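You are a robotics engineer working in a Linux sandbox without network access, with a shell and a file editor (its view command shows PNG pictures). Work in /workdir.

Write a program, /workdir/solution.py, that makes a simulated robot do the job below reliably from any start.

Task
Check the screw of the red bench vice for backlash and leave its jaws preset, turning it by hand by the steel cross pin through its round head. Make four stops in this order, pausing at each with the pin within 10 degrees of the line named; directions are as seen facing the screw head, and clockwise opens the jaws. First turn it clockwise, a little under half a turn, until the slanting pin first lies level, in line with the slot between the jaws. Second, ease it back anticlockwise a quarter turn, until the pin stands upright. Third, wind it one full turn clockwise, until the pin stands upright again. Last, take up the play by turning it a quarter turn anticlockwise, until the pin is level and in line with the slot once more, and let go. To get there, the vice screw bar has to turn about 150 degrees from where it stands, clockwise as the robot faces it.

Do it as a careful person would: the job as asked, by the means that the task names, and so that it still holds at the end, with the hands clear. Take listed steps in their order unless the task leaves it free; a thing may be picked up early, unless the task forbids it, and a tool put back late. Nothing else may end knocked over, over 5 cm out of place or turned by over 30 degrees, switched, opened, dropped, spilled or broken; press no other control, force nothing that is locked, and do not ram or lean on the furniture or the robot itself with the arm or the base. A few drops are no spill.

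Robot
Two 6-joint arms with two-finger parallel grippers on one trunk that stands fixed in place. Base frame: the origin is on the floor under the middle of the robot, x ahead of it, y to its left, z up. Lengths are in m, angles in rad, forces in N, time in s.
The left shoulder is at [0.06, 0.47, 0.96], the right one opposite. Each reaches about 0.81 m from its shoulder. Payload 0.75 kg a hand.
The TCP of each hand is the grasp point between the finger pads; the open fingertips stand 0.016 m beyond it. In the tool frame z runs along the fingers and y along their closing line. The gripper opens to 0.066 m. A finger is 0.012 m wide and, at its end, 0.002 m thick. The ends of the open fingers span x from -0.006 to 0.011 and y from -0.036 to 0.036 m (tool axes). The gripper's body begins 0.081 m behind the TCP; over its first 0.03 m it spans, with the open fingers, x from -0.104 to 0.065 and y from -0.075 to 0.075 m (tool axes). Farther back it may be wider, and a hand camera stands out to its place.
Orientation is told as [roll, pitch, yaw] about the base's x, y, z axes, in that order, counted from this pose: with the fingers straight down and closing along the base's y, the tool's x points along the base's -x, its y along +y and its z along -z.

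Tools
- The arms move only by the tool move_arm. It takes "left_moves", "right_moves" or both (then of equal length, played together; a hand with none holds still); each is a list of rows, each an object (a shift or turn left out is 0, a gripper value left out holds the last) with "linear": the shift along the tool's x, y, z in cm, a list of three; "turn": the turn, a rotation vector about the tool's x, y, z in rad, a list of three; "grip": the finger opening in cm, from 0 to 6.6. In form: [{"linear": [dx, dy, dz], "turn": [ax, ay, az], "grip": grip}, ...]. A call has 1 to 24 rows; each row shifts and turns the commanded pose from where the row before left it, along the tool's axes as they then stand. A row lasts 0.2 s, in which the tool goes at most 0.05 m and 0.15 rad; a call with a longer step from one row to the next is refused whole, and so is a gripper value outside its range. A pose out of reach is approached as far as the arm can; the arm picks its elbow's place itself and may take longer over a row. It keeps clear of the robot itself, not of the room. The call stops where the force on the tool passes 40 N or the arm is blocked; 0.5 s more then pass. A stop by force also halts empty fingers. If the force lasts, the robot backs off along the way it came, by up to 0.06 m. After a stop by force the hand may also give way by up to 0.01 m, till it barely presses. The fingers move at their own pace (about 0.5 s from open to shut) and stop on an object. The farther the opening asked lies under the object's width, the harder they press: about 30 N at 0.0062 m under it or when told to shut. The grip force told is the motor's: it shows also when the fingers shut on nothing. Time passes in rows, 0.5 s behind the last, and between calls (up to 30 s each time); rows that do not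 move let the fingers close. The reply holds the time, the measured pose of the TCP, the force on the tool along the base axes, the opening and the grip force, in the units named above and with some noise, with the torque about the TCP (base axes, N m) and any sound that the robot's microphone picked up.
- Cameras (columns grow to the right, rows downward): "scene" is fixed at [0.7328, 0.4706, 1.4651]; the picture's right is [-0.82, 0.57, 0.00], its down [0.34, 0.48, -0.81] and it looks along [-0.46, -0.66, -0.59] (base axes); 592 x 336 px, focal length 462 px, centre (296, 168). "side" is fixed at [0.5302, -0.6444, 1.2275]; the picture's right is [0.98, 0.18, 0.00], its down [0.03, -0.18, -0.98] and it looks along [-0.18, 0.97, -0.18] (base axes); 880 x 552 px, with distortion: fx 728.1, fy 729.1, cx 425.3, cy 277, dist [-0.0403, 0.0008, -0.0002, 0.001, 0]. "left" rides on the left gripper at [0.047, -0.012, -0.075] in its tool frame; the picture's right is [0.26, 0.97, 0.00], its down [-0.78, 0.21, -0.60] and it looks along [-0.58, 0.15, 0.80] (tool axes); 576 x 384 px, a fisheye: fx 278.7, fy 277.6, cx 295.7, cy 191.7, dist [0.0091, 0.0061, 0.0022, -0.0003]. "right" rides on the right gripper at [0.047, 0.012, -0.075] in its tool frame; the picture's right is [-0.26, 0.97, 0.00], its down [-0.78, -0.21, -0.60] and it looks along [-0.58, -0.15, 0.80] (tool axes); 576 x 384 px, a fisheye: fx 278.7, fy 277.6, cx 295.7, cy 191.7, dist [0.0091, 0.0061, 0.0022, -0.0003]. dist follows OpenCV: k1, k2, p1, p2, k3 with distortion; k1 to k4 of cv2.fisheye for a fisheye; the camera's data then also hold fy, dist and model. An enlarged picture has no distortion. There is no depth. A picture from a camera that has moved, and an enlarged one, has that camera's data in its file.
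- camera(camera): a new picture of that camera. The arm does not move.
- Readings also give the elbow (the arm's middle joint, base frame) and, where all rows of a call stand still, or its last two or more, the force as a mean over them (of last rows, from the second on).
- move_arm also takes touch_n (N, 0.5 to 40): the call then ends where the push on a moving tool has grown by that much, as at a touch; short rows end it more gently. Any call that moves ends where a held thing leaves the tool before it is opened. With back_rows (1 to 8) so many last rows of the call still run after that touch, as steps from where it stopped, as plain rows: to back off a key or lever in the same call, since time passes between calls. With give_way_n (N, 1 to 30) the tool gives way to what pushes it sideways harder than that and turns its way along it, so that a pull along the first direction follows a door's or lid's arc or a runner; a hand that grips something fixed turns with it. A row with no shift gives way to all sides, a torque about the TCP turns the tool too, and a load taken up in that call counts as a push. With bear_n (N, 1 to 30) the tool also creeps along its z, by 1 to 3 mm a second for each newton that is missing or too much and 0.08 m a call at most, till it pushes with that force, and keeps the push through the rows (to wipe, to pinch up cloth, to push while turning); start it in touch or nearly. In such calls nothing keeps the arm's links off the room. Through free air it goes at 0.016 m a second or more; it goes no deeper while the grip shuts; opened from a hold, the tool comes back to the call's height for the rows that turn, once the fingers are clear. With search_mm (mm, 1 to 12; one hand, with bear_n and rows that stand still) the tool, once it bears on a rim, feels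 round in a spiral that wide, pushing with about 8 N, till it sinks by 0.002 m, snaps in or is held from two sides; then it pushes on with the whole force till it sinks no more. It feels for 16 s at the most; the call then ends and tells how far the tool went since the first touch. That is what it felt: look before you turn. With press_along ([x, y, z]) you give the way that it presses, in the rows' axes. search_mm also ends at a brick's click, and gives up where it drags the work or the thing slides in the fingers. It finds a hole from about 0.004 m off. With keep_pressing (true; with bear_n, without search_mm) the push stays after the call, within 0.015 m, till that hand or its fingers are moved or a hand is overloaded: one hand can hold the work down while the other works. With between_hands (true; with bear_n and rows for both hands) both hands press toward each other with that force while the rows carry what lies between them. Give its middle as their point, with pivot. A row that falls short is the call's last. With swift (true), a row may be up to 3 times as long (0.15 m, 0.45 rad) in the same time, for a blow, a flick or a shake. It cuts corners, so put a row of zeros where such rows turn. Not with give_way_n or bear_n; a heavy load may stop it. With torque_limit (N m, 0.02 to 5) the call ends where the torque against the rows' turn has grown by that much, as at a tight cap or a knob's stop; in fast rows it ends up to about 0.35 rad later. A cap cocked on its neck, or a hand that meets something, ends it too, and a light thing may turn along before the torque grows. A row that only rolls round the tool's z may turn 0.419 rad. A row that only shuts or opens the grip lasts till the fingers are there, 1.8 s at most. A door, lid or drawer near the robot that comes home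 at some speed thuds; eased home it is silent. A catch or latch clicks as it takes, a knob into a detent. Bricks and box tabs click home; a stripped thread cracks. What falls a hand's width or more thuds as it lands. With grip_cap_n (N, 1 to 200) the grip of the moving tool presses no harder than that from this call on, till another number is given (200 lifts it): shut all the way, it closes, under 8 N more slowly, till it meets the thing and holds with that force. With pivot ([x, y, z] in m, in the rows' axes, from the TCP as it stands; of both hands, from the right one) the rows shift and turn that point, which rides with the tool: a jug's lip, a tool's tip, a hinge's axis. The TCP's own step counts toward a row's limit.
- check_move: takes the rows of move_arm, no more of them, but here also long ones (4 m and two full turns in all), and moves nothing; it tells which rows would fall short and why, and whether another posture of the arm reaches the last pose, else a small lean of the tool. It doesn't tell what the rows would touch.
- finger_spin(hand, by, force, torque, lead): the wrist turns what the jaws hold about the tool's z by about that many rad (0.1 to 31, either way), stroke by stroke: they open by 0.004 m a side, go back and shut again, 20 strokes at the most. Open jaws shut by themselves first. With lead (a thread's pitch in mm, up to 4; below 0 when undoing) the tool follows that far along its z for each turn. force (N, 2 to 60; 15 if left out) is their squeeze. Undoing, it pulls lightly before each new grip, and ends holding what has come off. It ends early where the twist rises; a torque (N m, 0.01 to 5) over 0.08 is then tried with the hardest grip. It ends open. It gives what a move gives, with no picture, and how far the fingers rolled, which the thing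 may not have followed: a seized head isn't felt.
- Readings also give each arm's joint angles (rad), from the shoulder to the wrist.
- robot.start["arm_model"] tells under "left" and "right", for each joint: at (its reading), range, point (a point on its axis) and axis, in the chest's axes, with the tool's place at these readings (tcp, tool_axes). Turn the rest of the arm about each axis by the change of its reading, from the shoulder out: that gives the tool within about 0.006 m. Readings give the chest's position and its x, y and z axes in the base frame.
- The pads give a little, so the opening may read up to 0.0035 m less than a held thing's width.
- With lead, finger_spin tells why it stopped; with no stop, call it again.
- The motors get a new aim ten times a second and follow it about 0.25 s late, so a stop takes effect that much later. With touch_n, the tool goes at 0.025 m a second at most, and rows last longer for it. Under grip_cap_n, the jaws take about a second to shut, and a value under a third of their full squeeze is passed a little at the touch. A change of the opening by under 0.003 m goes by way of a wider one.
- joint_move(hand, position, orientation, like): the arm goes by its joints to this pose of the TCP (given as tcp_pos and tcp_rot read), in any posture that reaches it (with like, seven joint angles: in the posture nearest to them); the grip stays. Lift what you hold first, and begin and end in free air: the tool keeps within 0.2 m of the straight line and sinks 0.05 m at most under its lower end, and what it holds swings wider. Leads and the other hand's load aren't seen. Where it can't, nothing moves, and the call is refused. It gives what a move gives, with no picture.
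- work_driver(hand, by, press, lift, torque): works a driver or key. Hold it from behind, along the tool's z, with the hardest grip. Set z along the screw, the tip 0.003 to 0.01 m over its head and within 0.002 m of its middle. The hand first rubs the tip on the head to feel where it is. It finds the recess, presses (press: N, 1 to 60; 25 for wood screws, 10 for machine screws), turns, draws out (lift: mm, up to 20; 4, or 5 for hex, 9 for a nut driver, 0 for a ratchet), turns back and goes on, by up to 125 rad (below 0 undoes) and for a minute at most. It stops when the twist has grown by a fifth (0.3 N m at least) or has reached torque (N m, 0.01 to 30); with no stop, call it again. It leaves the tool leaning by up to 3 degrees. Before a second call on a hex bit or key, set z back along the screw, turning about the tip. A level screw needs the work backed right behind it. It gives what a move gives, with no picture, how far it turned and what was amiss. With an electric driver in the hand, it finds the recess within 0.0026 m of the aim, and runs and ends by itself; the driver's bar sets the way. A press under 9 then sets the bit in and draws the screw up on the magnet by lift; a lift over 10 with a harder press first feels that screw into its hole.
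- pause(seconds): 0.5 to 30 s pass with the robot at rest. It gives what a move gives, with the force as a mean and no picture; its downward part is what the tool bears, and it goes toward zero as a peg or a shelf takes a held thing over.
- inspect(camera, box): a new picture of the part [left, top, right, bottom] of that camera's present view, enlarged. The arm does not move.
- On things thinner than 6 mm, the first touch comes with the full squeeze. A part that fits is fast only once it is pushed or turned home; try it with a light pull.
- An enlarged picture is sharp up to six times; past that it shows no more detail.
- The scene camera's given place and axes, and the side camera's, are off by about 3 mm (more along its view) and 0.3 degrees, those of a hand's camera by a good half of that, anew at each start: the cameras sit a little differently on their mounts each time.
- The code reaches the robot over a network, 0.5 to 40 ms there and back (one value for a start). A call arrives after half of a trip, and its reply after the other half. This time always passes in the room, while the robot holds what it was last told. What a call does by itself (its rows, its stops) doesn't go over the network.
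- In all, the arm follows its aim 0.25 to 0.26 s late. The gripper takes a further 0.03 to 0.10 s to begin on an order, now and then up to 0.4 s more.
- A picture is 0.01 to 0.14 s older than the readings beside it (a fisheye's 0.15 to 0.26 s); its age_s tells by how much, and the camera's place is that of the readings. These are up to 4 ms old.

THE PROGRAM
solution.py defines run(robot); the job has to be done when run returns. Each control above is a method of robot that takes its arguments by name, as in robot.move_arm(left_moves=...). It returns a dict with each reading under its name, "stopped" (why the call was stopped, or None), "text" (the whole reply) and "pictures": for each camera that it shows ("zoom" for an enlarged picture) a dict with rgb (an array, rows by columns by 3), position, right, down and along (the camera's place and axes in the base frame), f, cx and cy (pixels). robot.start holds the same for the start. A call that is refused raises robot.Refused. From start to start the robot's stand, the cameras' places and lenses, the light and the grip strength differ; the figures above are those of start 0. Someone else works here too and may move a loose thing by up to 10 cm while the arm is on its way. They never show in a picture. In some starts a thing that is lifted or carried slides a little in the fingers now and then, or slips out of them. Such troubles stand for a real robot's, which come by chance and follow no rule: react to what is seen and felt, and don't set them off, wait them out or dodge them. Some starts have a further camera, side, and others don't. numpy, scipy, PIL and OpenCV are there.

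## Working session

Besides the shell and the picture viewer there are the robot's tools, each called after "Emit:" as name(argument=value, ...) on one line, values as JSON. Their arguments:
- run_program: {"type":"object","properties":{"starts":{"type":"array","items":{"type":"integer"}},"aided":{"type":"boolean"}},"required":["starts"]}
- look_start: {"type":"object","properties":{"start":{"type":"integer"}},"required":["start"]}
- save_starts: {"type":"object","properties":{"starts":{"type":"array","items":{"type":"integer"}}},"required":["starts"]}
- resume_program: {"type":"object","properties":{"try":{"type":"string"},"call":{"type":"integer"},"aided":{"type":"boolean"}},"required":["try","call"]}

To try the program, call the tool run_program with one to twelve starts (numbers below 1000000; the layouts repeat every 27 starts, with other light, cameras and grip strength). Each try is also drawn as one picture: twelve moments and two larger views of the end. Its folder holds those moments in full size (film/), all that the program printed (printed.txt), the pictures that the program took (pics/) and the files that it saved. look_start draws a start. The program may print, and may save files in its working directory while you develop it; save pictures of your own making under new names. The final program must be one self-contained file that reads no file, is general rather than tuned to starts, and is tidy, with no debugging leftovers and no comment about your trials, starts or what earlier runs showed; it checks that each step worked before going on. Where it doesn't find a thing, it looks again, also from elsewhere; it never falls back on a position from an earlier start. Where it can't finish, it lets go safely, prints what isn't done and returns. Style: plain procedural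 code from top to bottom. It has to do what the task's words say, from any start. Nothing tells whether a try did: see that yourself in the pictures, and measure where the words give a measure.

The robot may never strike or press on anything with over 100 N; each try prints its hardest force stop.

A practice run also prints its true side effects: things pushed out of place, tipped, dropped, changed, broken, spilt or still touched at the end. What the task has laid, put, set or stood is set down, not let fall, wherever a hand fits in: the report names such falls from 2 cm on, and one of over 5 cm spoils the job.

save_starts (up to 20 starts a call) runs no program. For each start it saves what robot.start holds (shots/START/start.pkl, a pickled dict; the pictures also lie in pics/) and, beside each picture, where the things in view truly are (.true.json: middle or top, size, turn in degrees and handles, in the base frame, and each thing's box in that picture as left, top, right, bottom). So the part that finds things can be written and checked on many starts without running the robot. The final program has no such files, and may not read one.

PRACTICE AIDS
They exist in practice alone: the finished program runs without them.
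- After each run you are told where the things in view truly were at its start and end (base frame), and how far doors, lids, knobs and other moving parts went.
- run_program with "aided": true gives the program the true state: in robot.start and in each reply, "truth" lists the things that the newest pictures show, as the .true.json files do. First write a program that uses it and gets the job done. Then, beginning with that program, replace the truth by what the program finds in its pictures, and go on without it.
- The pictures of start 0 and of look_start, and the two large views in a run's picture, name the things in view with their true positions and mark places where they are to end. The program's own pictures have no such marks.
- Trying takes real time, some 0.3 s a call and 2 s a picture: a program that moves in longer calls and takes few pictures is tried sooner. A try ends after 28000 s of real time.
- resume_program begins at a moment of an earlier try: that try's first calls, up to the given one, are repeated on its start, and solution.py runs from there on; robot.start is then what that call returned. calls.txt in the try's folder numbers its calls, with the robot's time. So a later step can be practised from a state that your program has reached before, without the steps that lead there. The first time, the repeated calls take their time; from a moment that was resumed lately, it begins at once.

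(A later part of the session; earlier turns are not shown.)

```bash
cd /workdir; ls; ls runs; cat dev/vis.py; echo ------; cat dev/e3.py
```

```text
dev
geo.py
kin.py
mont.py
my
pics
runs
sheet.py
shots
solution.py
start0
summ.py
t1.py
t2.py
003_start0
004_start0
005_start0
006_start0
006_start1
007_start10
007_start12
007_start17
007_start2
007_start23
007_start3
007_start4
007_start6
007_start8
007_start9
import cv2
import numpy as np
from scipy.spatial.transform import Rotation

PIN_RADIUS = 0.005
BALL_RADIUS = 0.0062
BALL_AT = 0.0755
TIP_AT = 0.085
HEAD_RADIUS = 0.015
HEAD_FRONT = 0.012
HEAD_BACK = 0.018


def unit(v):
    return v / (np.linalg.norm(v, axis=-1, keepdims=True) + 1e-12)


def camera_axes(pic):
    return np.array([pic["right"], pic["down"], pic["along"]], float)


def fisheye_stretch(pic, angle):
    return 1 + sum(k * angle ** (2 * i + 2) for i, k in enumerate(pic["dist"]))


def project(pic, points):
    local = (points - pic["position"]) @ camera_axes(pic).T
    side = np.hypot(local[..., 0], local[..., 1]) + 1e-12
    if pic.get("model") == "fisheye":
        angle = np.arctan2(side, local[..., 2])
        scale = angle * fisheye_stretch(pic, angle) / side
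    else:
        scale = 1 / np.maximum(local[..., 2], 1e-6)
    focal = np.array([pic["f"], pic.get("fy", pic["f"])])
    return local[..., :2] * scale[..., None] * focal + [pic["cx"], pic["cy"]]


def fisheye_rays(pic, pixels):
    flat = (pixels - [pic["cx"], pic["cy"]]) / [pic["f"], pic["fy"]]
    bent = np.linalg.norm(flat, axis=-1, keepdims=True) + 1e-12
    angle = bent
    for _ in range(6):
        angle = bent / fisheye_stretch(pic, angle)
    return np.concatenate([flat / bent * np.sin(angle), np.cos(angle)], -1) @ camera_axes(pic)


def sample(image, pixels):
    grid = pixels.reshape(-1, pixels.shape[-2], 2).astype(np.float32)
    parts = [cv2.remap(image, grid[i:i + 30000], None, cv2.INTER_LINEAR) for i in range(0, len(grid), 30000)]
    return np.concatenate(parts).reshape(pixels.shape[:-1] + image.shape[2:])


def red_mask(pic):
    r, g, b = np.moveaxis(cv2.GaussianBlur(pic["rgb"], (0, 0), 1).astype(float), -1, 0)
    return (r > 1.9 * g) & (r > 1.7 * b) & (r > 45)


def edge_tensor(pic, blur=0.9):
    lab = cv2.cvtColor(pic["rgb"].astype(np.float32) / 255, cv2.COLOR_RGB2Lab)
    lab = cv2.GaussianBlur(lab, (0, 0), blur)
    gx = cv2.Scharr(lab, -1, 1, 0) / 32
    gy = cv2.Scharr(lab, -1, 0, 1) / 32
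    return np.dstack([(gx * gx - gy * gy).sum(2), 2 * (gx * gy).sum(2), (gx * gx + gy * gy).sum(2)])


def finger_mask(pic, tcp, tool, gap):
    mask = np.zeros(pic["rgb"].shape[:2], np.uint8)
    for side in (-1, 1):
        corners = [(x, side * (gap / 2 + y), 0.018) for x in (-0.008, 0.010) for y in (-0.002, 0.005)]
        corners += [(x, side * (gap / 2 + y), -0.035) for x in (-0.026, 0.026) for y in (-0.002, 0.03)]
        corners += [(x, side * (gap / 2 + y), -0.075) for x in (-0.03, 0.026) for y in (-0.002, 0.04)]
        corners = np.array(corners)
        mix = np.linspace(0, 1, 5)[:, None, None, None]
        points = (mix * corners[:, None] + (1 - mix) * corners).reshape(-1, 3)
        cv2.fillConvexPoly(mask, cv2.convexHull(project(pic, tcp + points @ tool.T).astype(np.int32)), 1)
    return mask


def pin_direction(axes, angle):
    return np.cos(angle)[..., None] * axes[:, 1] + np.sin(angle)[..., None] * axes[:, 2]


def pin_outline(eye, axes, centre, angle):
    axis = axes[:, 0]
    centre = centre[:, None]
    along = pin_direction(axes, angle)[:, None]
    across = unit(np.cross(along, centre - eye))
    points, tangents = [], []
    steps = np.linspace(0.022, 0.066, 7)[:, None]
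    arc = np.radians([-125, -95, -65, -35, 35, 65, 95, 125])[:, None]
    for end in (-1, 1):
        for side in (-1, 1):
            points.append(centre + end * steps * along + side * PIN_RADIUS * across)
            tangents.append(along + 0 * steps)
        ball = centre + end * BALL_AT * along
        outward = unit(np.cross(ball - eye, across))
        outward *= np.sign((outward * along).sum(-1, keepdims=True)) * end
        points.append(ball + BALL_RADIUS * (np.cos(arc) * outward + np.sin(arc) * across))
        tangents.append(np.cos(arc) * across - np.sin(arc) * outward)
    ring = np.radians(np.arange(0, 360, 18))
    spoke = pin_direction(axes, ring)
    facing = (unit(eye - centre) * spoke).sum(-1, keepdims=True) > 0.15
    points.append(centre + HEAD_RADIUS * spoke + np.where(facing, HEAD_BACK - 0.003, 0.003 - HEAD_FRONT) * axis)
    tangents.append(np.cross(axis, spoke) + 0 * centre)
    return np.concatenate(points, 1), np.concatenate(tangents, 1)


def outline_score(pic, field, axes, centre, angle):
    points, tangents = pin_outline(pic["position"], axes, centre, angle)
    pixels = project(pic, points)
    tx, ty = np.moveaxis(unit(project(pic, points + 0.0005 * tangents) - pixels), -1, 0)
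    found = sample(field, pixels)
    return (found[..., 0] * (ty * ty - tx * tx) - found[..., 1] * 2 * tx * ty).mean(-1)


def edge_field(tensor, hidden, blur, soft):
    strength = np.sqrt(tensor[..., 2:])
    field = tensor[..., :2] / (strength * (strength + soft) + 1e-9) * (hidden == 0)[..., None]
    return cv2.GaussianBlur(field, (0, 0), blur) if blur else field


def grid(*spans):
    return np.stack(np.meshgrid(*spans, indexing="ij"), -1).reshape(-1, len(spans))


def refine_pin(pic, field, axes, centre, angle, step, rounds):
    sight = unit(centre - pic["position"])
    first = unit(np.cross(sight, pin_direction(axes, np.array(angle))))
    basis = np.array([first, np.cross(sight, first), 2.5 * sight])
    offsets = grid(*[[0, -1, 1]] * 4)
    for _ in range(rounds):
        centres = centre + step * offsets[:, :3] @ basis
        angles = angle + step * offsets[:, 3] / 0.05
        scores = outline_score(pic, field, axes, centres, angles)
        best = scores.argmax()
        centre, angle = centres[best], angles[best]
        if best == 0:
            step /= 2
            if step < 0.0001:
                break
    return scores[best], centre, angle


def room_axes(pic, tensor, hidden, axes):
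    tensor = cv2.GaussianBlur(tensor, (0, 0), 1.5)
    straight = np.hypot(tensor[..., 0], tensor[..., 1])
    usable = (straight > 0.93 * tensor[..., 2]) & (straight > 1.0) & (hidden == 0)
    rows, cols = np.nonzero(usable)
    pixels = np.column_stack([cols, rows]).astype(float)
    normal = np.arctan2(tensor[rows, cols, 1], tensor[rows, cols, 0]) / 2
    rays = fisheye_rays(pic, pixels)
    planes = unit(np.cross(rays, fisheye_rays(pic, pixels + np.column_stack([-np.sin(normal), np.cos(normal)]))))
    strength = straight[rows, cols] / (straight[rows, cols] + 6)
    for width in np.repeat(np.radians([6, 4, 2.5, 1.5]), 5):
        lever = np.sqrt(np.maximum(1 - (rays @ axes) ** 2, 0.05))
        misses = planes @ axes / lever
        nearest = np.abs(misses).argmin(1)
        pick = np.arange(len(rays)), nearest
        slope = np.cross(axes.T[nearest], planes) / lever[pick][:, None]
        weight = strength * np.exp(-0.5 * (misses[pick] / width) ** 2)
        info = slope.T @ (weight[:, None] * slope)
        turn = np.linalg.solve(info + 5 * np.eye(3), -slope.T @ (weight * misses[pick]))
        axes = Rotation.from_rotvec(1.3*turn).as_matrix() @ axes
    return axes, 1/np.diag(np.linalg.inv(info+1e-6*np.eye(3))), (pixels, weight, nearest)
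------
import pickle
from scipy.spatial.transform import Rotation as Rot
np.set_printoptions(precision=4,suppress=True,linewidth=200)
DOWN=np.diag([-1.,1.,-1.])
LOG=[]
S={}
def pose(h):
    r=S['r']; return np.array(r[h+'_tcp_pos']),Rot.from_euler('xyz',r[h+'_tcp_rot']).as_matrix()@DOWN
def show(h,tag,goal=None):
    r=S['r'];p,R=pose(h)
    e='' if goal is None else 'err %s %s'%(np.round((p-goal[0])*1000,1),np.round(np.degrees(Rot.from_matrix(R@goal[1].T).as_rotvec()),1))
    print(tag,'t',r['clock'],e,'q',np.round(np.degrees(r[h+'_joint angles']),0),'F',r[h+'_wrist_force'],'T',r[h+'_torque'],'gap',r[h+'_finger_gap'],r[h+'_finger_force'],r['stopped'] or '')
def play(robot,h,poses,tag='play',start=None,**kw):
    p,R=start or pose(h);rows=[]
    for p1,R1 in poses:
        d=p1-p;v=Rot.from_matrix(R.T@R1).as_rotvec()
        n=int(max(1,np.ceil(np.linalg.norm(d)/0.02),np.ceil(np.linalg.norm(v)/0.145)))
        for k in range(n):
            rows.append(dict(linear=(R.T@d/n*100).tolist(),turn=(v/n).tolist(),**kw));R=R@Rot.from_rotvec(v/n).as_matrix()
        p=p1
    for i in range(0,len(rows),24):
        S['r']=robot.move_arm(**{h+'_moves':rows[i:i+24]})
        if S['r']['stopped']:break
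    show(h,tag,poses[-1])
def reach(robot,h,goal,tol=0.002,n=4,tag='reach'):
    for i in range(n):
        play(robot,h,[goal],tag)
        p,R=pose(h)
        if np.linalg.norm(p-goal[0])<tol and Rot.from_matrix(R@goal[1].T).magnitude()<0.02:break
def pic(robot,h,tag,cam=None,box=None):
    if cam is None: S['r']=robot.pause(seconds=0.5)
    cam=cam or h
    r=robot.camera(camera=cam) if box is None else robot.inspect(camera=cam,box=box)
    t=[x for x in r.get('truth',[]) if x['name']=='vice screw bar']
    LOG.append(dict(tag=tag,pic=list(r['pictures'].values())[0],cam=cam,truth=t[0] if t else None,r=S['r'],h=h))
    if t: print('   truth',t[0]['now'],t[0]['handles'])
    return LOG[-1]['pic'],(t[0] if t else None)
def cone(c,axes,a,back,r=0.045,wr=0.204):
    u=pin_direction(axes,np.array(a));x=axes[:,0];lean=np.arcsin(r/wr)
    z=np.cos(lean)*x+np.sin(lean)*u; tx=np.cos(lean)*u-np.sin(lean)*x
    return c+r*u-back*x-0.005*z,np.column_stack([tx,np.cross(z,tx),z])
def seen(robot,h,tag,c,axes,a):
    P,T=pic(robot,h,tag);tcp,tool=pose(h)
    hid=finger_mask(P,tcp,tool,S['r'][h+'_finger_gap'])
    rr=np.hypot(*(np.mgrid[:384,:576]-np.array([P['cy'],P['cx']])[:,None,None]))
    hid[rr>285]=1; hid[:3]=1;hid[-3:]=1;hid[:,:3]=1;hid[:,-3:]=1
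    ten=edge_tensor(P)
    axes,info,_=room_axes(P,ten,hid,axes)
    G=grid([0],np.arange(-.021,.0211,.002),np.arange(-.021,.0211,.002),np.radians([-8,-4,0,4,8]))
    s=outline_score(P,edge_field(ten,hid,1.5,2.0),axes,c+G[:,:3],a+G[:,3]);b=s.argmax()
    print('   seen',np.round(np.degrees(Rot.from_matrix(axes).as_rotvec()),1),np.round(G[b,:3]*1000),round(s[b],2))
    return c+G[b,:3],axes
def run(robot):
    S['r']=robot.start
    T=[x for x in robot.start['truth'] if x['name']=='vice screw bar'][0]; c=np.array(T['handles'][0]); h='left' if c[1]>0 else 'right'
    rng=np.random.default_rng(int(abs(robot.start['pictures']['scene']['position'][1])*1e4))
    I=np.eye(3)
    face=lambda a: cone(c,I,np.radians(a),0,r=0)[1]
    p0=c+[-0.14,0,0]+rng.uniform(-.025,.025,3)
    play(robot,h,[(p0+[-0.02,0,0.03],face(-90 if h=='left' else 270))]+[(p0,face(a)) for a in ((0,90) if h=='left' else (180,90))])
    reach(robot,h,(p0,face(90)),0.005)
    pic(robot,h,'first')
    a=np.radians(30);axes=I
    reach(robot,h,cone(c,axes,a,0.05))
    c,axes=seen(robot,h,'off',c,axes,a)
    def grip():
        reach(robot,h,cone(c,axes,a,0.025),n=2)
        reach(robot,h,cone(c,axes,a,0.0))
        pic(robot,h,'near')
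        play(robot,h,[pose(h)],'close',grip=0)
        pic(robot,h,'held')
    def crank(d):
        nonlocal a,c
        n=int(np.ceil(abs(d)/8));d=np.radians(d)
        play(robot,h,[cone(c-axes[:,0]*0.006*d*k/n/2/np.pi,axes,a+d*k/n,0) for k in range(1,n+1)],'crank',start=cone(c,axes,a,0))
        a+=d;c=c-axes[:,0]*0.006*d/2/np.pi
        pic(robot,h,'held')
    def release():
        play(robot,h,[pose(h)],'open',grip=6.6)
        pic(robot,h,'near')
        reach(robot,h,cone(c,axes,a,0.015),n=1)
        reach(robot,h,cone(c,axes,a,0.05),0.004)
        pic(robot,h,'off')
    def swing(d):
        nonlocal a
        n=int(np.ceil(abs(d)/8));d=np.radians(d)
        play(robot,h,[cone(c,axes,a+d*k/n,0.05) for k in range(1,n+1)],'swing');a+=d
        reach(robot,h,cone(c,axes,a,0.05),0.004)
    grip();crank(150);crank(-90)
    if h=='left':
        release();swing(-180);c,axes=seen(robot,h,'off',c,axes,a);grip();crank(200);release();swing(-180);c,axes=seen(robot,h,'off',c,axes,a);grip();crank(160)
    else:
        crank(160);release();swing(-180);c,axes=seen(robot,h,'off',c,axes,a);grip();crank(200)
    crank(-90);release()
    pickle.dump(LOG,open('log.pkl','wb'))
```

```bash
cd /workdir; cat runs/007_start3/printed.txt | cut -c1-260; echo; echo ======; cat runs/007_start17/printed.txt | cut -c1-260
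```

```text
play t 8.0 err [-0.2  0.1  1.4] [-0.7  0.2  0.1] q [  65.   40.    0.   90. -106.   71.  -47.] F [-1.5, 3.3, 4.3] T [-0.09, 0.3, -0.13] gap 0.0661 0.1 
reach t 8.7 err [-0.2 -0.4  1.1] [ 0.1  0.  -0.1] q [  65.   40.    0.   90. -107.   71.  -48.] F [-5.1, 10.9, 4.6] T [-0.11, 0.42, -0.2] gap 0.0661 0.1 
   truth 1470.0 [[0.576, 0.03, 0.946]]
reach t 11.9 err [-1.8 -1.1 -0. ] [ 1.3  0.  -0.6] q [  59.   48.    0.   76. -107.   77.    7.] F [-10.2, 17.9, 6.1] T [0.07, 0.2, -0.4] gap 0.0661 0.0 
reach t 12.7 err [ 0.7 -0.  -0.9] [-0.2 -0.1  0.2] q [  59.   49.    0.   74. -107.   77.    7.] F [-10.1, 18.2, 5.3] T [0.04, 0.18, -0.4] gap 0.0661 0.1 
   truth 1470.0 [[0.576, 0.03, 0.946]]
   seen [ 5.1 -0.8 -2.7] [  0. -21.   5.] 0.23
reach t 14.8 err [-0.2  2.8  0.7] [-0.7  0.2  0.7] q [  57.   52.    0.   67. -109.   73.   -0.] F [-13.2, 19.8, 5.2] T [-0.11, -0.1, 0.38] gap 0.0661 0.1 
reach t 15.6 err [ 0.5 -0.9  0.5] [ 0.1 -0.2 -0.1] q [  57.   53.    0.   66. -110.   72.   -1.] F [-13.2, 16.4, 5.2] T [-0.1, -0.09, 0.41] gap 0.0661 0.1 
reach t 16.5 err [ 0.5  0.7 -1.4] [-0.1 -0.1 -0.1] q [  55.   56.    0.   60. -110.   70.   -3.] F [-15.9, 20.6, 4.6] T [-0.12, -0.07, 0.41] gap 0.0661 0.1 
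   truth 1470.0 [[0.576, 0.03, 0.946]]
close t 18.9 err [-2.2 -1.8  3.7] [ 0.9 -0.4  0.4] q [  55.   56.    0.   59. -110.   70.   -4.] F [-10.9, 4.3, 4.4] T [0.18, 0.15, -0.19] gap 0.0076 27.6 
   truth 1475.9 [[0.576, 0.03, 0.946]]
crank t 21.8 err [ 5.8 72.9 37.8] [-117.     2.3    1.6] q [  55.   56.    0.   60. -115.   70.  -34.] F [-9.8, 10.3, 0.3] T [-0.24, -0.04, 0.28] gap 0.0126 28.0 stopped in row 7 (left hand): the force on the tool passed its limit at 49 N (the readings are fro
   truth 1487.3 [[0.576, 0.03, 0.946]]
crank t 25.8 err [  4.3  49.2 -58.5] [-113.8    4.4   -0.3] q [ 55.  56.   0.  59. -98.  67.  45.] F [18.1, -16.6, -0.4] T [0.75, -0.35, 0.25] gap 0.0067 27.6 
   truth 1418.0 [[0.577, 0.03, 0.946]]
open t 28.0 err [-0.7  5.6 -3.4] [-2.3  0.5  1.6] q [ 55.  56.   0.  60. -96.  67.  47.] F [5.8, -9.9, 0.7] T [0.05, -0.12, -0.1] gap 0.0659 0.1 
   truth 1418.0 [[0.577, 0.03, 0.946]]
reach t 32.6 err [  6.4   6.9 -29.7] [0.7 1.6 1.2] q [  56.   56.    0.   64. -122.   66.  -55.] F [16.0, -21.4, -12.2] T [-0.27, -0.1, 0.36] gap 0.0659 0.6 
reach t 33.7 err [-2.8 -5.9  7.7] [ 0.9 -0.5 -1. ] q [  60.   49.    0.   72. -122.   69.  -54.] F [14.2, -21.4, -7.7] T [0.07, 0.42, -0.22] gap 0.0657 0.1 
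reach t 34.4 err [-3.1 -1.5  6.8] [-0.3 -0.5 -0.3] q [  60.   49.    0.   72. -122.   70.  -53.] F [8.2, -13.3, -4.7] T [0.22, 0.22, -0.39] gap 0.0657 0.0 
reach t 35.2 err [-0.9  0.7  6.8] [-0.6 -0.4  0.1] q [  59.   49.    0.   72. -121.   70.  -53.] F [-1.5, 0.7, -2.0] T [0.03, -0.12, -0.11] gap 0.0657 0.1 
reach t 35.9 err [-0.2  1.9  6.9] [-0.7 -0.3  0.2] q [  59.   49.    0.   72. -121.   70.  -53.] F [0.0, -1.2, 1.2] T [-0.11, -0.22, 0.28] gap 0.0657 0.0 
   truth 1488.1 [[0.576, 0.03, 0.946]]
swing t 42.1 err [0.2 0.9 1.9] [ 0.1  0.2 -0.1] q [ 59.  50.   0.  72. -97.  56. 115.] F [4.5, -9.5, 0.2] T [0.04, -0.1, 0.36] gap 0.0657 0.1 
reach t 42.8 err [0.2 0.4 2.2] [-0.4  0.1 -0.1] q [ 59.  50.   0.  72. -97.  56. 116.] F [-3.6, 6.7, 4.4] T [-0.14, 0.32, -0.3] gap 0.0657 0.1 
   truth 1488.1 [[0.576, 0.03, 0.946]]
   seen [ 4.5 -0.9 -5.1] [ 0. -3.  9.] 0.04
reach t 45.0 err [-1.9  0.4 -2.9] [-0.1 -0.1  0.5] q [ 57.  51.   0.  69. -98.  52. 114.] F [-13.8, 17.9, 4.6] T [0.0, -0.06, 0.38] gap 0.0657 0.0 
reach t 45.8 err [-1.  -2.7 -3.1] [ 0.1  0.2 -0.4] q [ 57.  51.   0.  69. -98.  51. 113.] F [-6.7, 7.5, 1.2] T [-0.05, -0.11, 0.46] gap 0.0656 0.1 
reach t 46.7 err [-24.9  -7.2  -3. ] [ 0.6  0.4 -1.2] q [ 57.  52.   0.  67. -97.  51. 111.] F [9.1, -14.5, -3.1] T [-0.08, 0.14, -0.14] gap 0.0657 0.1 stopped in row 2 (left hand): the force on the tool passed its limit at 40 N (the readings are from after th
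reach t 48.0 err [-12.5  -6.1   5.7] [ 0.1  0.3 -1.1] q [ 56.  52.   0.  64. -96.  50. 109.] F [7.6, -8.1, -0.6] T [-0.01, 0.11, -0.46] gap 0.0657 0.1 stopped in row 2 (left hand): the force on the tool passed its limit at 40 N (the readings are from after the
reach t 48.7 err [-10.1  -6.4   4.5] [-0.2  0.1 -0.8] q [ 56.  53.   0.  63. -96.  50. 109.] F [-19.1, 19.2, 5.5] T [-0.05, 0.06, -0.03] gap 0.0655 0.0 
reach t 49.4 err [ 0.6  1.  -1. ] [0.5 0.  0. ] q [ 55.  54.   0.  62. -96.  50. 109.] F [-18.2, 18.4, 3.3] T [0.04, -0.12, 0.41] gap 0.0658 0.2 
   truth 1461.5 [[0.577, 0.03, 0.946]]
close t 51.6 err [ 2.2  1.2 -0.4] [-0.1  0.1  0.2] q [ 54.  54.   0.  62. -96.  49. 109.] F [-15.7, 17.3, 2.0] T [0.09, -0.24, -0.03] gap 0.0 19.4 
   truth 1461.6 [[0.577, 0.03, 0.946]]
crank t 57.2 err [ 14.9  63.4 -18.2] [-54.2   4.4   5. ] q [  54.   55.    0.   63. -114.   69.  -25.] F [-10.7, 9.9, -0.3] T [0.0, -0.1, 0.16] gap 0.0 0.1 stopped in row 20 (left hand): the force on the tool passed its limit at 58 N (the readings are from aft
   truth 1507.1 [[0.576, 0.03, 0.946]]
open t 59.0 err [ -0.6  10.5 -10.9] [-1.4  1.4  2.4] q [  54.   55.    0.   63. -111.   70.  -25.] F [0.4, -3.2, -2.0] T [-0.13, -0.1, 0.37] gap 0.0208 0.1 stopped in row 1 (left hand): the force on the tool passed its limit at 58 N (the readings are from afte
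   truth 1510.7 [[0.576, 0.03, 0.946]]
reach t 62.5 err [ 29.1  63.  -15.8] [-7.7  1.3 11.3] q [  53.   53.    0.   67. -119.   67.  -67.] F [-10.9, 10.8, 1.9] T [0.06, -0.31, 0.26] gap 0.0056 0.0 stopped in row 7 (left hand): the force on the tool passed its limit at 71 N (the readings are from af
reach t 64.1 err [ -0.4   2.6 -15.7] [ 0.8  0.3 -0. ] q [  59.   48.    0.   76. -126.   65.  -68.] F [12.1, -19.4, -9.7] T [-0.26, -0.17, 0.36] gap 0.0063 0.0 
reach t 64.8 err [-0.2  0.7 -5.5] [ 1.2  0.5 -0.4] q [  59.   47.    0.   76. -126.   64.  -70.] F [-2.7, 3.4, -8.5] T [-0.09, -0.36, 0.21] gap 0.0063 0.0 
reach t 65.5 err [ 0.1 -0.7  1.4] [-0.1  0.  -0.2] q [  59.   47.    0.   75. -126.   64.  -69.] F [-2.1, 5.1, -6.4] T [0.12, 0.33, -0.26] gap 0.0063 0.1 
   truth 1518.9 [[0.576, 0.03, 0.946]]
swing t 71.7 err [-0.9 -1.   6.4] [-0.3 -0.6  0.4] q [ 59.  47.   0.  75. -97.  59.  96.] F [0.8, -3.0, -4.1] T [0.08, -0.18, 0.34] gap 0.0063 0.0 
reach t 72.4 err [-1.1 -2.5  5.2] [-1.  -0.2 -0. ] q [ 59.  47.   0.  75. -97.  59.  97.] F [2.9, -6.2, -3.7] T [0.07, -0.29, 0.27] gap 0.0063 0.1 
reach t 73.2 err [ 0.8 -1.3  4. ] [-0.7 -0.1 -0.2] q [ 59.  47.   0.  75. -98.  58.  97.] F [3.5, -5.7, -0.8] T [0.02, -0.11, 0.21] gap 0.0063 0.1 
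reach t 73.9 err [ 0.5 -1.   3.1] [-0.4 -0.1 -0.3] q [ 59.  47.   0.  75. -98.  58.  97.] F [6.0, -10.6, 0.6] T [-0.16, 0.25, -0.11] gap 0.0063 0.1 
   truth 1518.9 [[0.576, 0.03, 0.946]]
   seen [ 4.6 -1.8 -4.2] [ 0. -3. 21.] 0.03
reach t 76.0 err [-2.5  2.4  3.4] [ 0.3 -0.1  0.5] q [ 58.  49.   0.  68. -95.  58.  90.] F [-19.3, 25.1, 4.2] T [0.07, -0.1, 0.01] gap 0.0053 0.0 
reach t 77.0 err [-2.4  0.8  2.4] [0.1 0.1 0.5] q [ 58.  49.   0.  68. -95.  58.  90.] F [0.1, -1.6, 0.1] T [0.0, 0.03, -0.25] gap 0.0035 0.0 stopped in row 1 (left hand): the force on the tool passed its limit at 40 N (the readings are from after the stop); t
reach t 78.0 err [-23.1   0.2  -7.7] [-0.1  1.4  1.1] q [ 58.  51.   0.  65. -93.  58.  89.] F [10.9, -15.3, -3.8] T [-0.15, 0.24, -0.28] gap 0.0021 0.1 stopped in row 2 (left hand): the force on the tool passed its limit at 61 N (the readings are from after t
reach t 79.2 err [-18.4  -1.4  -6.7] [0.6 1.5 0.3] q [ 57.  51.   0.  64. -93.  57.  87.] F [1.4, -1.2, -0.1] T [-0.08, 0.05, -0.1] gap 0.0021 0.0 stopped in row 2 (left hand): the force on the tool passed its limit at 40 N (the readings are from after the sto
reach t 80.2 err [-17.2  -4.8  -9.1] [0.2 1.8 0. ] q [ 57.  52.   0.  63. -92.  56.  87.] F [3.4, -6.2, -0.2] T [-0.04, -0.05, -0.01] gap 0.0021 0.1 stopped in row 1 (left hand): the force on the tool passed its limit at 40 N (the readings are from after the s
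reach t 81.3 err [-15.9  -5.2 -10.3] [0.3 2.  0.1] q [ 57.  52.   0.  63. -92.  56.  86.] F [4.1, -6.5, -0.2] T [0.01, -0.04, 0.01] gap 0.0021 0.7 stopped in row 2 (left hand): the force on the tool passed its limit at 40 N (the readings are from after the sto
   truth 1499.4 [[0.576, 0.03, 0.946]]
close t 83.6 err [ 0.   0.3 -0.1] [0.3 0.1 0.1] q [ 57.  52.   0.  63. -92.  56.  86.] F [-5.1, 6.9, -0.4] T [0.01, -0.11, -0.03] gap 0.0 22.0 
   truth 1499.3 [[0.576, 0.03, 0.946]]
crank t 89.2 err [-13.5  -4.  -15.4] [-0.1  2.5  0.6] q [  57.   52.    0.   63. -120.   63.  -58.] F [-6.3, 6.8, -1.3] T [-0.19, -0.08, 0.43] gap 0.0 21.9 
   truth 1549.7 [[0.575, 0.03, 0.946]]
crank t 93.3 err [-15.6  -5.5 -12.8] [1.  2.1 0.1] q [  57.   52.    0.   63. -102.   68.   22.] F [-0.3, -0.6, -1.6] T [0.02, -0.07, 0.13] gap 0.0 22.1 
   truth 1549.8 [[0.575, 0.03, 0.946]]
open t 95.5 err [ 0.1  0.4 -0.4] [-0.3  0.1  0.1] q [  57.   52.    0.   63. -101.   68.   22.] F [-6.0, 6.5, -1.4] T [0.06, -0.28, 0.26] gap 0.0659 0.0 
   truth 1549.8 [[0.575, 0.03, 0.946]]
reach t 97.2 err [  0.7  -2.3 -14.1] [ 0.8  0.9 -0.5] q [  57.   52.    0.   65. -104.   68.   25.] F [15.3, -22.4, -7.7] T [-0.04, 0.31, -0.25] gap 0.0659 0.1 
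reach t 98.2 err [2.7 1.1 2.8] [ 0.3 -0.4  0. ] q [  59.   47.    0.   73. -104.   72.   28.] F [13.3, -20.0, -7.0] T [-0.04, 0.28, -0.34] gap 0.0659 0.1 
reach t 98.9 err [-0.8 -0.1  2.2] [-0.1 -0.3  0. ] q [  60.   46.    0.   73. -104.   73.   28.] F [11.3, -16.6, -7.0] T [0.11, 0.13, -0.44] gap 0.0659 0.1 
   truth 1549.8 [[0.575, 0.03, 0.946]]

======
play t 7.7 err [-1.2  0.3  2.6] [ 0.7 -0.  -0.1] q [  65.   34.    0.   98. -107.   72.  -44.] F [-5.8, -8.6, 4.5] T [0.05, 0.22, 0.02] gap 0.0661 0.0 
reach t 8.5 err [-0.6 -0.1  1.5] [-0.3  0.  -0.3] q [  65.   34.    0.   98. -107.   72.  -45.] F [-6.3, -10.2, 4.3] T [0.04, -0.19, -0.24] gap 0.0661 0.1 
   truth 1470.0 [[0.576, -0.07, 0.946]]
reach t 11.7 err [-0.8 -0.7 -2.2] [ 0.2  0.2 -0.1] q [  56.   43.    0.   86. -127.   62.  -99.] F [-10.5, -15.2, 4.6] T [0.15, -0.21, -0.34] gap 0.0661 0.0 
reach t 12.5 err [ 0.4  0.5 -2. ] [-0.5 -0.   0.3] q [  56.   43.    0.   86. -127.   62.  -99.] F [-9.3, -10.4, 3.2] T [0.13, -0.26, -0.33] gap 0.0661 0.0 
reach t 13.2 err [ 0.6  0.3 -2.5] [-0.4  0.2  0.3] q [  56.   44.    0.   86. -127.   62.  -99.] F [-5.0, -5.5, 0.3] T [-0.02, -0.41, -0.2] gap 0.0661 0.0 
reach t 14.0 err [ 1.4 -0.9 -2. ] [-0.   0.2 -0.2] q [  56.   44.    0.   86. -127.   62.  -99.] F [-6.8, -12.8, 3.3] T [-0.12, 0.33, 0.35] gap 0.0661 0.1 
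   truth 1470.0 [[0.576, -0.07, 0.946]]
   seen [-3.1 -1.9  3.8] [ 0. 17.  1.] 0.36
reach t 16.4 err [-2.4  0.8  6.4] [ 0.7 -0.2 -0.1] q [  54.   46.    0.   81. -133.   58. -100.] F [-12.8, -15.4, 4.7] T [0.15, -0.22, -0.3] gap 0.0661 0.0 
reach t 17.2 err [ 0.7 -0.  -0.1] [ 0.  -0.2  0. ] q [  54.   47.    0.   81. -133.   58. -100.] F [-12.8, -15.0, 4.6] T [0.15, -0.28, -0.32] gap 0.0661 0.1 
reach t 18.1 err [-0.4 -0.4 -0.1] [ 0.1 -0.  -0. ] q [  52.   49.    0.   76. -134.   55. -101.] F [-14.1, -16.1, 5.4] T [0.22, -0.23, -0.29] gap 0.0661 0.0 
   truth 1470.0 [[0.576, -0.07, 0.946]]
close t 20.2 err [-2.2  2.4  2.9] [ 0.  -0.4 -0.1] q [  52.   49.    0.   75. -133.   55. -101.] F [5.5, 8.5, -1.5] T [0.14, -0.25, -0.32] gap 0.0167 0.0 stopped in row 1 (right hand): the force on the tool passed its limit at 40 N (the readings are from after
   truth 1471.0 [[0.576, -0.07, 0.946]]
crank t 25.7 err [-3.2  4.7  4.5] [-0.4 -0.9  0.1] q [  53.   49.    0.   75. -110.   69.   36.] F [-0.5, 3.5, -0.8] T [-0.09, -0.3, -0.29] gap 0.0166 1.1 
   truth 1613.1 [[0.574, -0.07, 0.946]]
crank t 29.6 err [  4.9 -41.7  -9.4] [29.9  1.9 -3.9] q [  51.   49.    0.   76. -119.   72.  -19.] F [-5.7, -1.8, 0.1] T [0.53, 0.14, -0.22] gap 0.0188 12.6 stopped in row 12 (right hand): the force on the tool passed its limit at 71 N (the readings are from 
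   truth 1587.2 [[0.575, -0.07, 0.946]]
crank t 31.9 err [  2.9 -25.9  70.2] [-118.3   -3.4   -4.9] q [  52.   49.    0.   76. -117.   72.   -9.] F [-1.5, -1.8, -0.2] T [0.07, 0.03, -0.1] gap 0.0194 0.1 stopped in row 4 (right hand): the held thing left the tool; the commanded pose is now the measur
   truth 1593.3 [[0.574, -0.07, 0.946]]
open t 34.1 err [  3.4 -11.1  -4.9] [ 1.1  0.7 -1.8] q [  51.   49.    0.   76. -116.   73.   -8.] F [-7.6, -6.2, -1.1] T [0.38, 0.07, -0.01] gap 0.0639 0.1 
   truth 1593.3 [[0.574, -0.07, 0.946]]
reach t 38.7 err [-2.5  8.1 -3.8] [-2.8 -0.7  1.5] q [  54.   48.    0.   79. -105.   56.  102.] F [10.9, 15.4, -6.7] T [-0.1, -0.3, -0.34] gap 0.0661 0.2 
reach t 39.7 err [ 0.8  0.7 -5.6] [0.3 0.5 0.5] q [  56.   44.    0.   87. -105.   58.  109.] F [12.1, 14.7, -9.1] T [0.01, 0.24, 0.41] gap 0.066 0.2 
reach t 40.4 err [-0.  -0.7 -0.6] [ 0.4  0.2 -0.1] q [  57.   44.    0.   87. -104.   59.  109.] F [11.5, 14.8, -8.9] T [0.03, 0.25, 0.4] gap 0.066 0.1 
   truth 1667.8 [[0.573, -0.07, 0.946]]
swing t 46.7 err [-1.8 -0.7  3.2] [ 0.1 -0.3 -0.3] q [  57.   44.    0.   87. -130.   70.  -61.] F [3.4, 6.1, -7.2] T [0.2, -0.27, -0.32] gap 0.066 0.1 
reach t 47.4 err [-1.9  0.3  2.6] [-0.1 -0.1 -0.1] q [  57.   44.    0.   87. -130.   70.  -61.] F [-3.8, -4.2, -3.9] T [0.19, -0.23, -0.36] gap 0.066 0.1 
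   truth 1667.8 [[0.573, -0.07, 0.946]]
   seen [-3.2 -1.5  3.1] [ 0.  9. -9.] 0.15
reach t 49.6 err [-1.9  0.1 14.5] [ 0.9 -0.6  0.7] q [  55.   47.    0.   79. -130.   67.  -63.] F [-11.3, -15.4, 4.8] T [0.1, -0.38, -0.19] gap 0.066 0.2 
reach t 50.4 err [ 0.8  1.  -1.2] [-0.2  0.1  0.1] q [  55.   49.    0.   78. -129.   67.  -63.] F [-10.8, -15.4, 5.3] T [-0.17, 0.33, 0.33] gap 0.066 0.1 
reach t 51.3 err [-0.9 -1.9  0.6] [ 0.2 -0.  -0.4] q [  53.   51.    0.   73. -130.   64.  -64.] F [-14.1, -16.2, 5.6] T [0.15, -0.21, -0.33] gap 0.066 0.1 
reach t 52.1 err [0.9 0.7 0.1] [ 0.   0.1 -0. ] q [  53.   52.    0.   72. -130.   63.  -65.] F [-12.6, -14.2, 4.9] T [0.15, -0.2, -0.35] gap 0.066 0.1 
   truth 1667.8 [[0.573, -0.07, 0.946]]
close t 54.3 err [-3.5  8.8 -1.9] [-2.  -0.2  1.3] q [  53.   52.    0.   72. -131.   62.  -66.] F [-2.7, -4.2, 4.9] T [-0.53, 0.15, 0.59] gap 0.0169 33.1 
   truth 1662.9 [[0.573, -0.07, 0.946]]
crank t 58.2 err [ -0.6 -20.9  88.8] [-133.6   -8.4   -5.4] q [  54.   51.    0.   72. -118.   72.   -5.] F [-7.0, -3.6, 0.6] T [-0.45, 0.61, 0.18] gap 0.0103 32.3 stopped in row 12 (right hand): the arm was blocked (hand on something outside); the commanded p
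   truth 1746.1 [[0.572, -0.07, 0.946]]
crank t 62.3 err [-3.9 63.  41.5] [-122.1   -4.9   -7. ] q [  53.   52.    0.   72. -130.   64.  -78.] F [-5.8, -2.4, 0.0] T [-0.29, 0.52, 0.06] gap 0.0063 32.9 stopped in row 12 (right hand): the force on the tool passed its limit at 67 N (the readings are fr
   truth 1677.3 [[0.573, -0.07, 0.946]]
open t 64.1 err [ 0.  -3.9  4.4] [ 1.7  0.2 -1. ] q [  53.   51.    0.   72. -129.   65.  -77.] F [-1.8, -2.2, 1.3] T [0.03, 0.31, 0.12] gap 0.0152 0.0 stopped in row 1 (right hand): the force on the tool passed its limit at 55 N (the readings are from after t
   truth 1678.7 [[0.573, -0.07, 0.946]]
reach t 68.8 err [-0.   3.4 -1.6] [-1.  -1.1  0.1] q [  55.   51.    0.   76. -109.   72.   37.] F [9.4, 15.8, -4.6] T [-0.13, -0.35, -0.27] gap 0.0157 1.6 
reach t 69.7 err [  3.   -3.7 -10.3] [-0.3  1.2 -0.2] q [  57.   47.    0.   84. -106.   73.   40.] F [11.2, 15.1, -9.9] T [0.0, 0.26, 0.42] gap 0.015 0.0 
reach t 70.5 err [-1.1 -1.8 -1.6] [-0.1  0.3 -0.3] q [  58.   46.    0.   84. -106.   74.   40.] F [7.9, 9.1, -8.1] T [0.06, 0.37, 0.31] gap 0.015 0.1 
   truth 1818.3 [[0.571, -0.07, 0.946]]
```

```bash
cd /workdir; cat sheet.py; cat t1.py; cat t2.py; python sheet.py runs/007_start3 0 6; nproc; free -g
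```

```text
import pickle,numpy as np,cv2,sys
L=pickle.load(open(sys.argv[1]+'/log.pkl','rb'))
P=[x for x in L if 'pic' in x]
a,b=(int(sys.argv[2]),int(sys.argv[3])) if len(sys.argv)>2 else (0,12)
ims=[]
for i,x in list(enumerate(P))[a:b]:
    im=x['pic']['rgb'];s=min(576/im.shape[1],384/im.shape[0]);im=cv2.resize(im,None,fx=s,fy=s,interpolation=cv2.INTER_AREA)
    o=np.zeros((384,576,3),np.uint8);o[:im.shape[0],:im.shape[1]]=im
    cv2.putText(o,'%d %s'%(i,x['truth']['now'] if x['truth'] else ''),(5,375),0,0.7,(255,255,0),2);ims.append(o)
while len(ims)%3: ims.append(np.zeros_like(ims[0]))
M=np.vstack([np.hstack(ims[i:i+3]) for i in range(0,len(ims),3)])
cv2.imwrite('my/m.png',M[:,:,::-1])
import sys,pickle,numpy as np,cv2,time
sys.path.insert(0,'dev')
from vis import *
from kin import rot_of
np.set_printoptions(precision=1,suppress=True,linewidth=200)
ims=[]
for run in sys.argv[1:]:
  L=pickle.load(open(run+'/log.pkl','rb'))
  for x in L:
    if 'pic' not in x or x['cam'] not in('left','right'): continue
    pic=x['pic'];r=x['r'];h=x['h'];T=x['truth']
    tcp=np.array(r[h+'_tcp_pos']);tool=rot_of(r[h+'_tcp_rot'])
    t0=time.time()
    hid=finger_mask(pic,tcp,tool,r[h+'_finger_gap'])
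    rr=np.hypot(*(np.mgrid[:384,:576]-np.array([pic['cy'],pic['cx']])[:,None,None]))
    hid[rr>285]=1; hid[:3]=1;hid[-3:]=1;hid[:,:3]=1;hid[:,-3:]=1
    ten=edge_tensor(pic)
    axes,info,(px,w,nr)=room_axes(pic,ten,hid,np.eye(3))
    c0=np.array(T['handles'][0]);a0=np.radians(T['now'])
    f=edge_field(ten,hid,2.5,2.0)
    G=grid(np.arange(-.012,.0121,.006),np.arange(-.021,.0211,.003),np.arange(-.021,.0211,.003),np.radians([-8,-4,0,4,8]))
    s=outline_score(pic,f,axes,c0+G[:,:3],a0+G[:,3]);b=s.argmax()
    sc,c,a=refine_pin(pic,f,axes,c0+G[b,:3],a0+G[b,3],0.002,30)
    sc2,c,a=refine_pin(pic,edge_field(ten,hid,0,4.0),axes,c,a,0.001,40)
    print(len(ims),'axes',np.degrees(Rotation.from_matrix(axes).as_rotvec()),'info',info,'dc',(c-c0)*1000,'da %.1f'%np.degrees(a-a0),'sc %.2f %.2f'%(sc,sc2),'t %.1f'%(time.time()-t0))
    im=pic['rgb'].copy()
    im[cv2.morphologyEx(hid,cv2.MORPH_GRADIENT,np.ones((2,2)))>0]=(255,0,255)
    for p,ww,n in zip(px.astype(int),w,nr):
        if ww>0.3: im[p[1],p[0]]=[(255,128,0),(0,255,0),(0,200,255)][n]
    for p in project(pic,pin_outline(pic['position'],axes,c[None],np.array([a]))[0][0]): cv2.circle(im,tuple(np.round(p).astype(int)),1,(255,255,0),-1)
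    cv2.putText(im,str(len(ims)),(5,375),0,0.7,(255,255,0),2)
    ims.append(im)
ims=ims[:9]+ims[13:19]
while len(ims)%3: ims.append(np.zeros_like(ims[0]))
cv2.imwrite('my/m.png',np.vstack([np.hstack(ims[i:i+3]) for i in range(0,len(ims),3)])[:,:,::-1])
import sys,pickle,numpy as np,cv2
from geo import *
L=pickle.load(open('runs/005_start0/log.pkl','rb'))
P=[x for x in L if 'pic' in x]
outs=[]
for i in (5,6):
    x=P[i];pic=x['pic'];T=x['truth'];a=np.radians(T['now'])
    c=np.array([0.576-(T['now']-1470)/360*0.006,0.03,0.946]);u=np.array([0,np.cos(a),np.sin(a)])
    s=np.arange(-0.095,0.095,0.0001);t=np.arange(-0.03,0.03,0.0001)
    G=c+s[None,:,None]*u+t[:,None,None]*np.array([1.,0,0])
    uv=project(pic,G).astype(np.float32)
    im=cv2.remap(pic['rgb'],uv,None,cv2.INTER_CUBIC)
    for k in range(-90,91,10):
        cv2.line(im,(950+k*10,0),(950+k*10,600),(0,0,255),1);cv2.putText(im,str(k),(952+k*10,15),0,0.5,(0,0,0),1)
    for k in range(-20,21,10): cv2.line(im,(0,300+k*10),(1900,300+k*10),(0,0,255),1)
    outs.append(im)
cv2.imwrite('my/m.png',np.vstack(outs)[:,:,::-1])
2
               total        used        free      shared  buff/cache   available
Mem:               3           0           3           0           0           3
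Swap:              0           0           0
```

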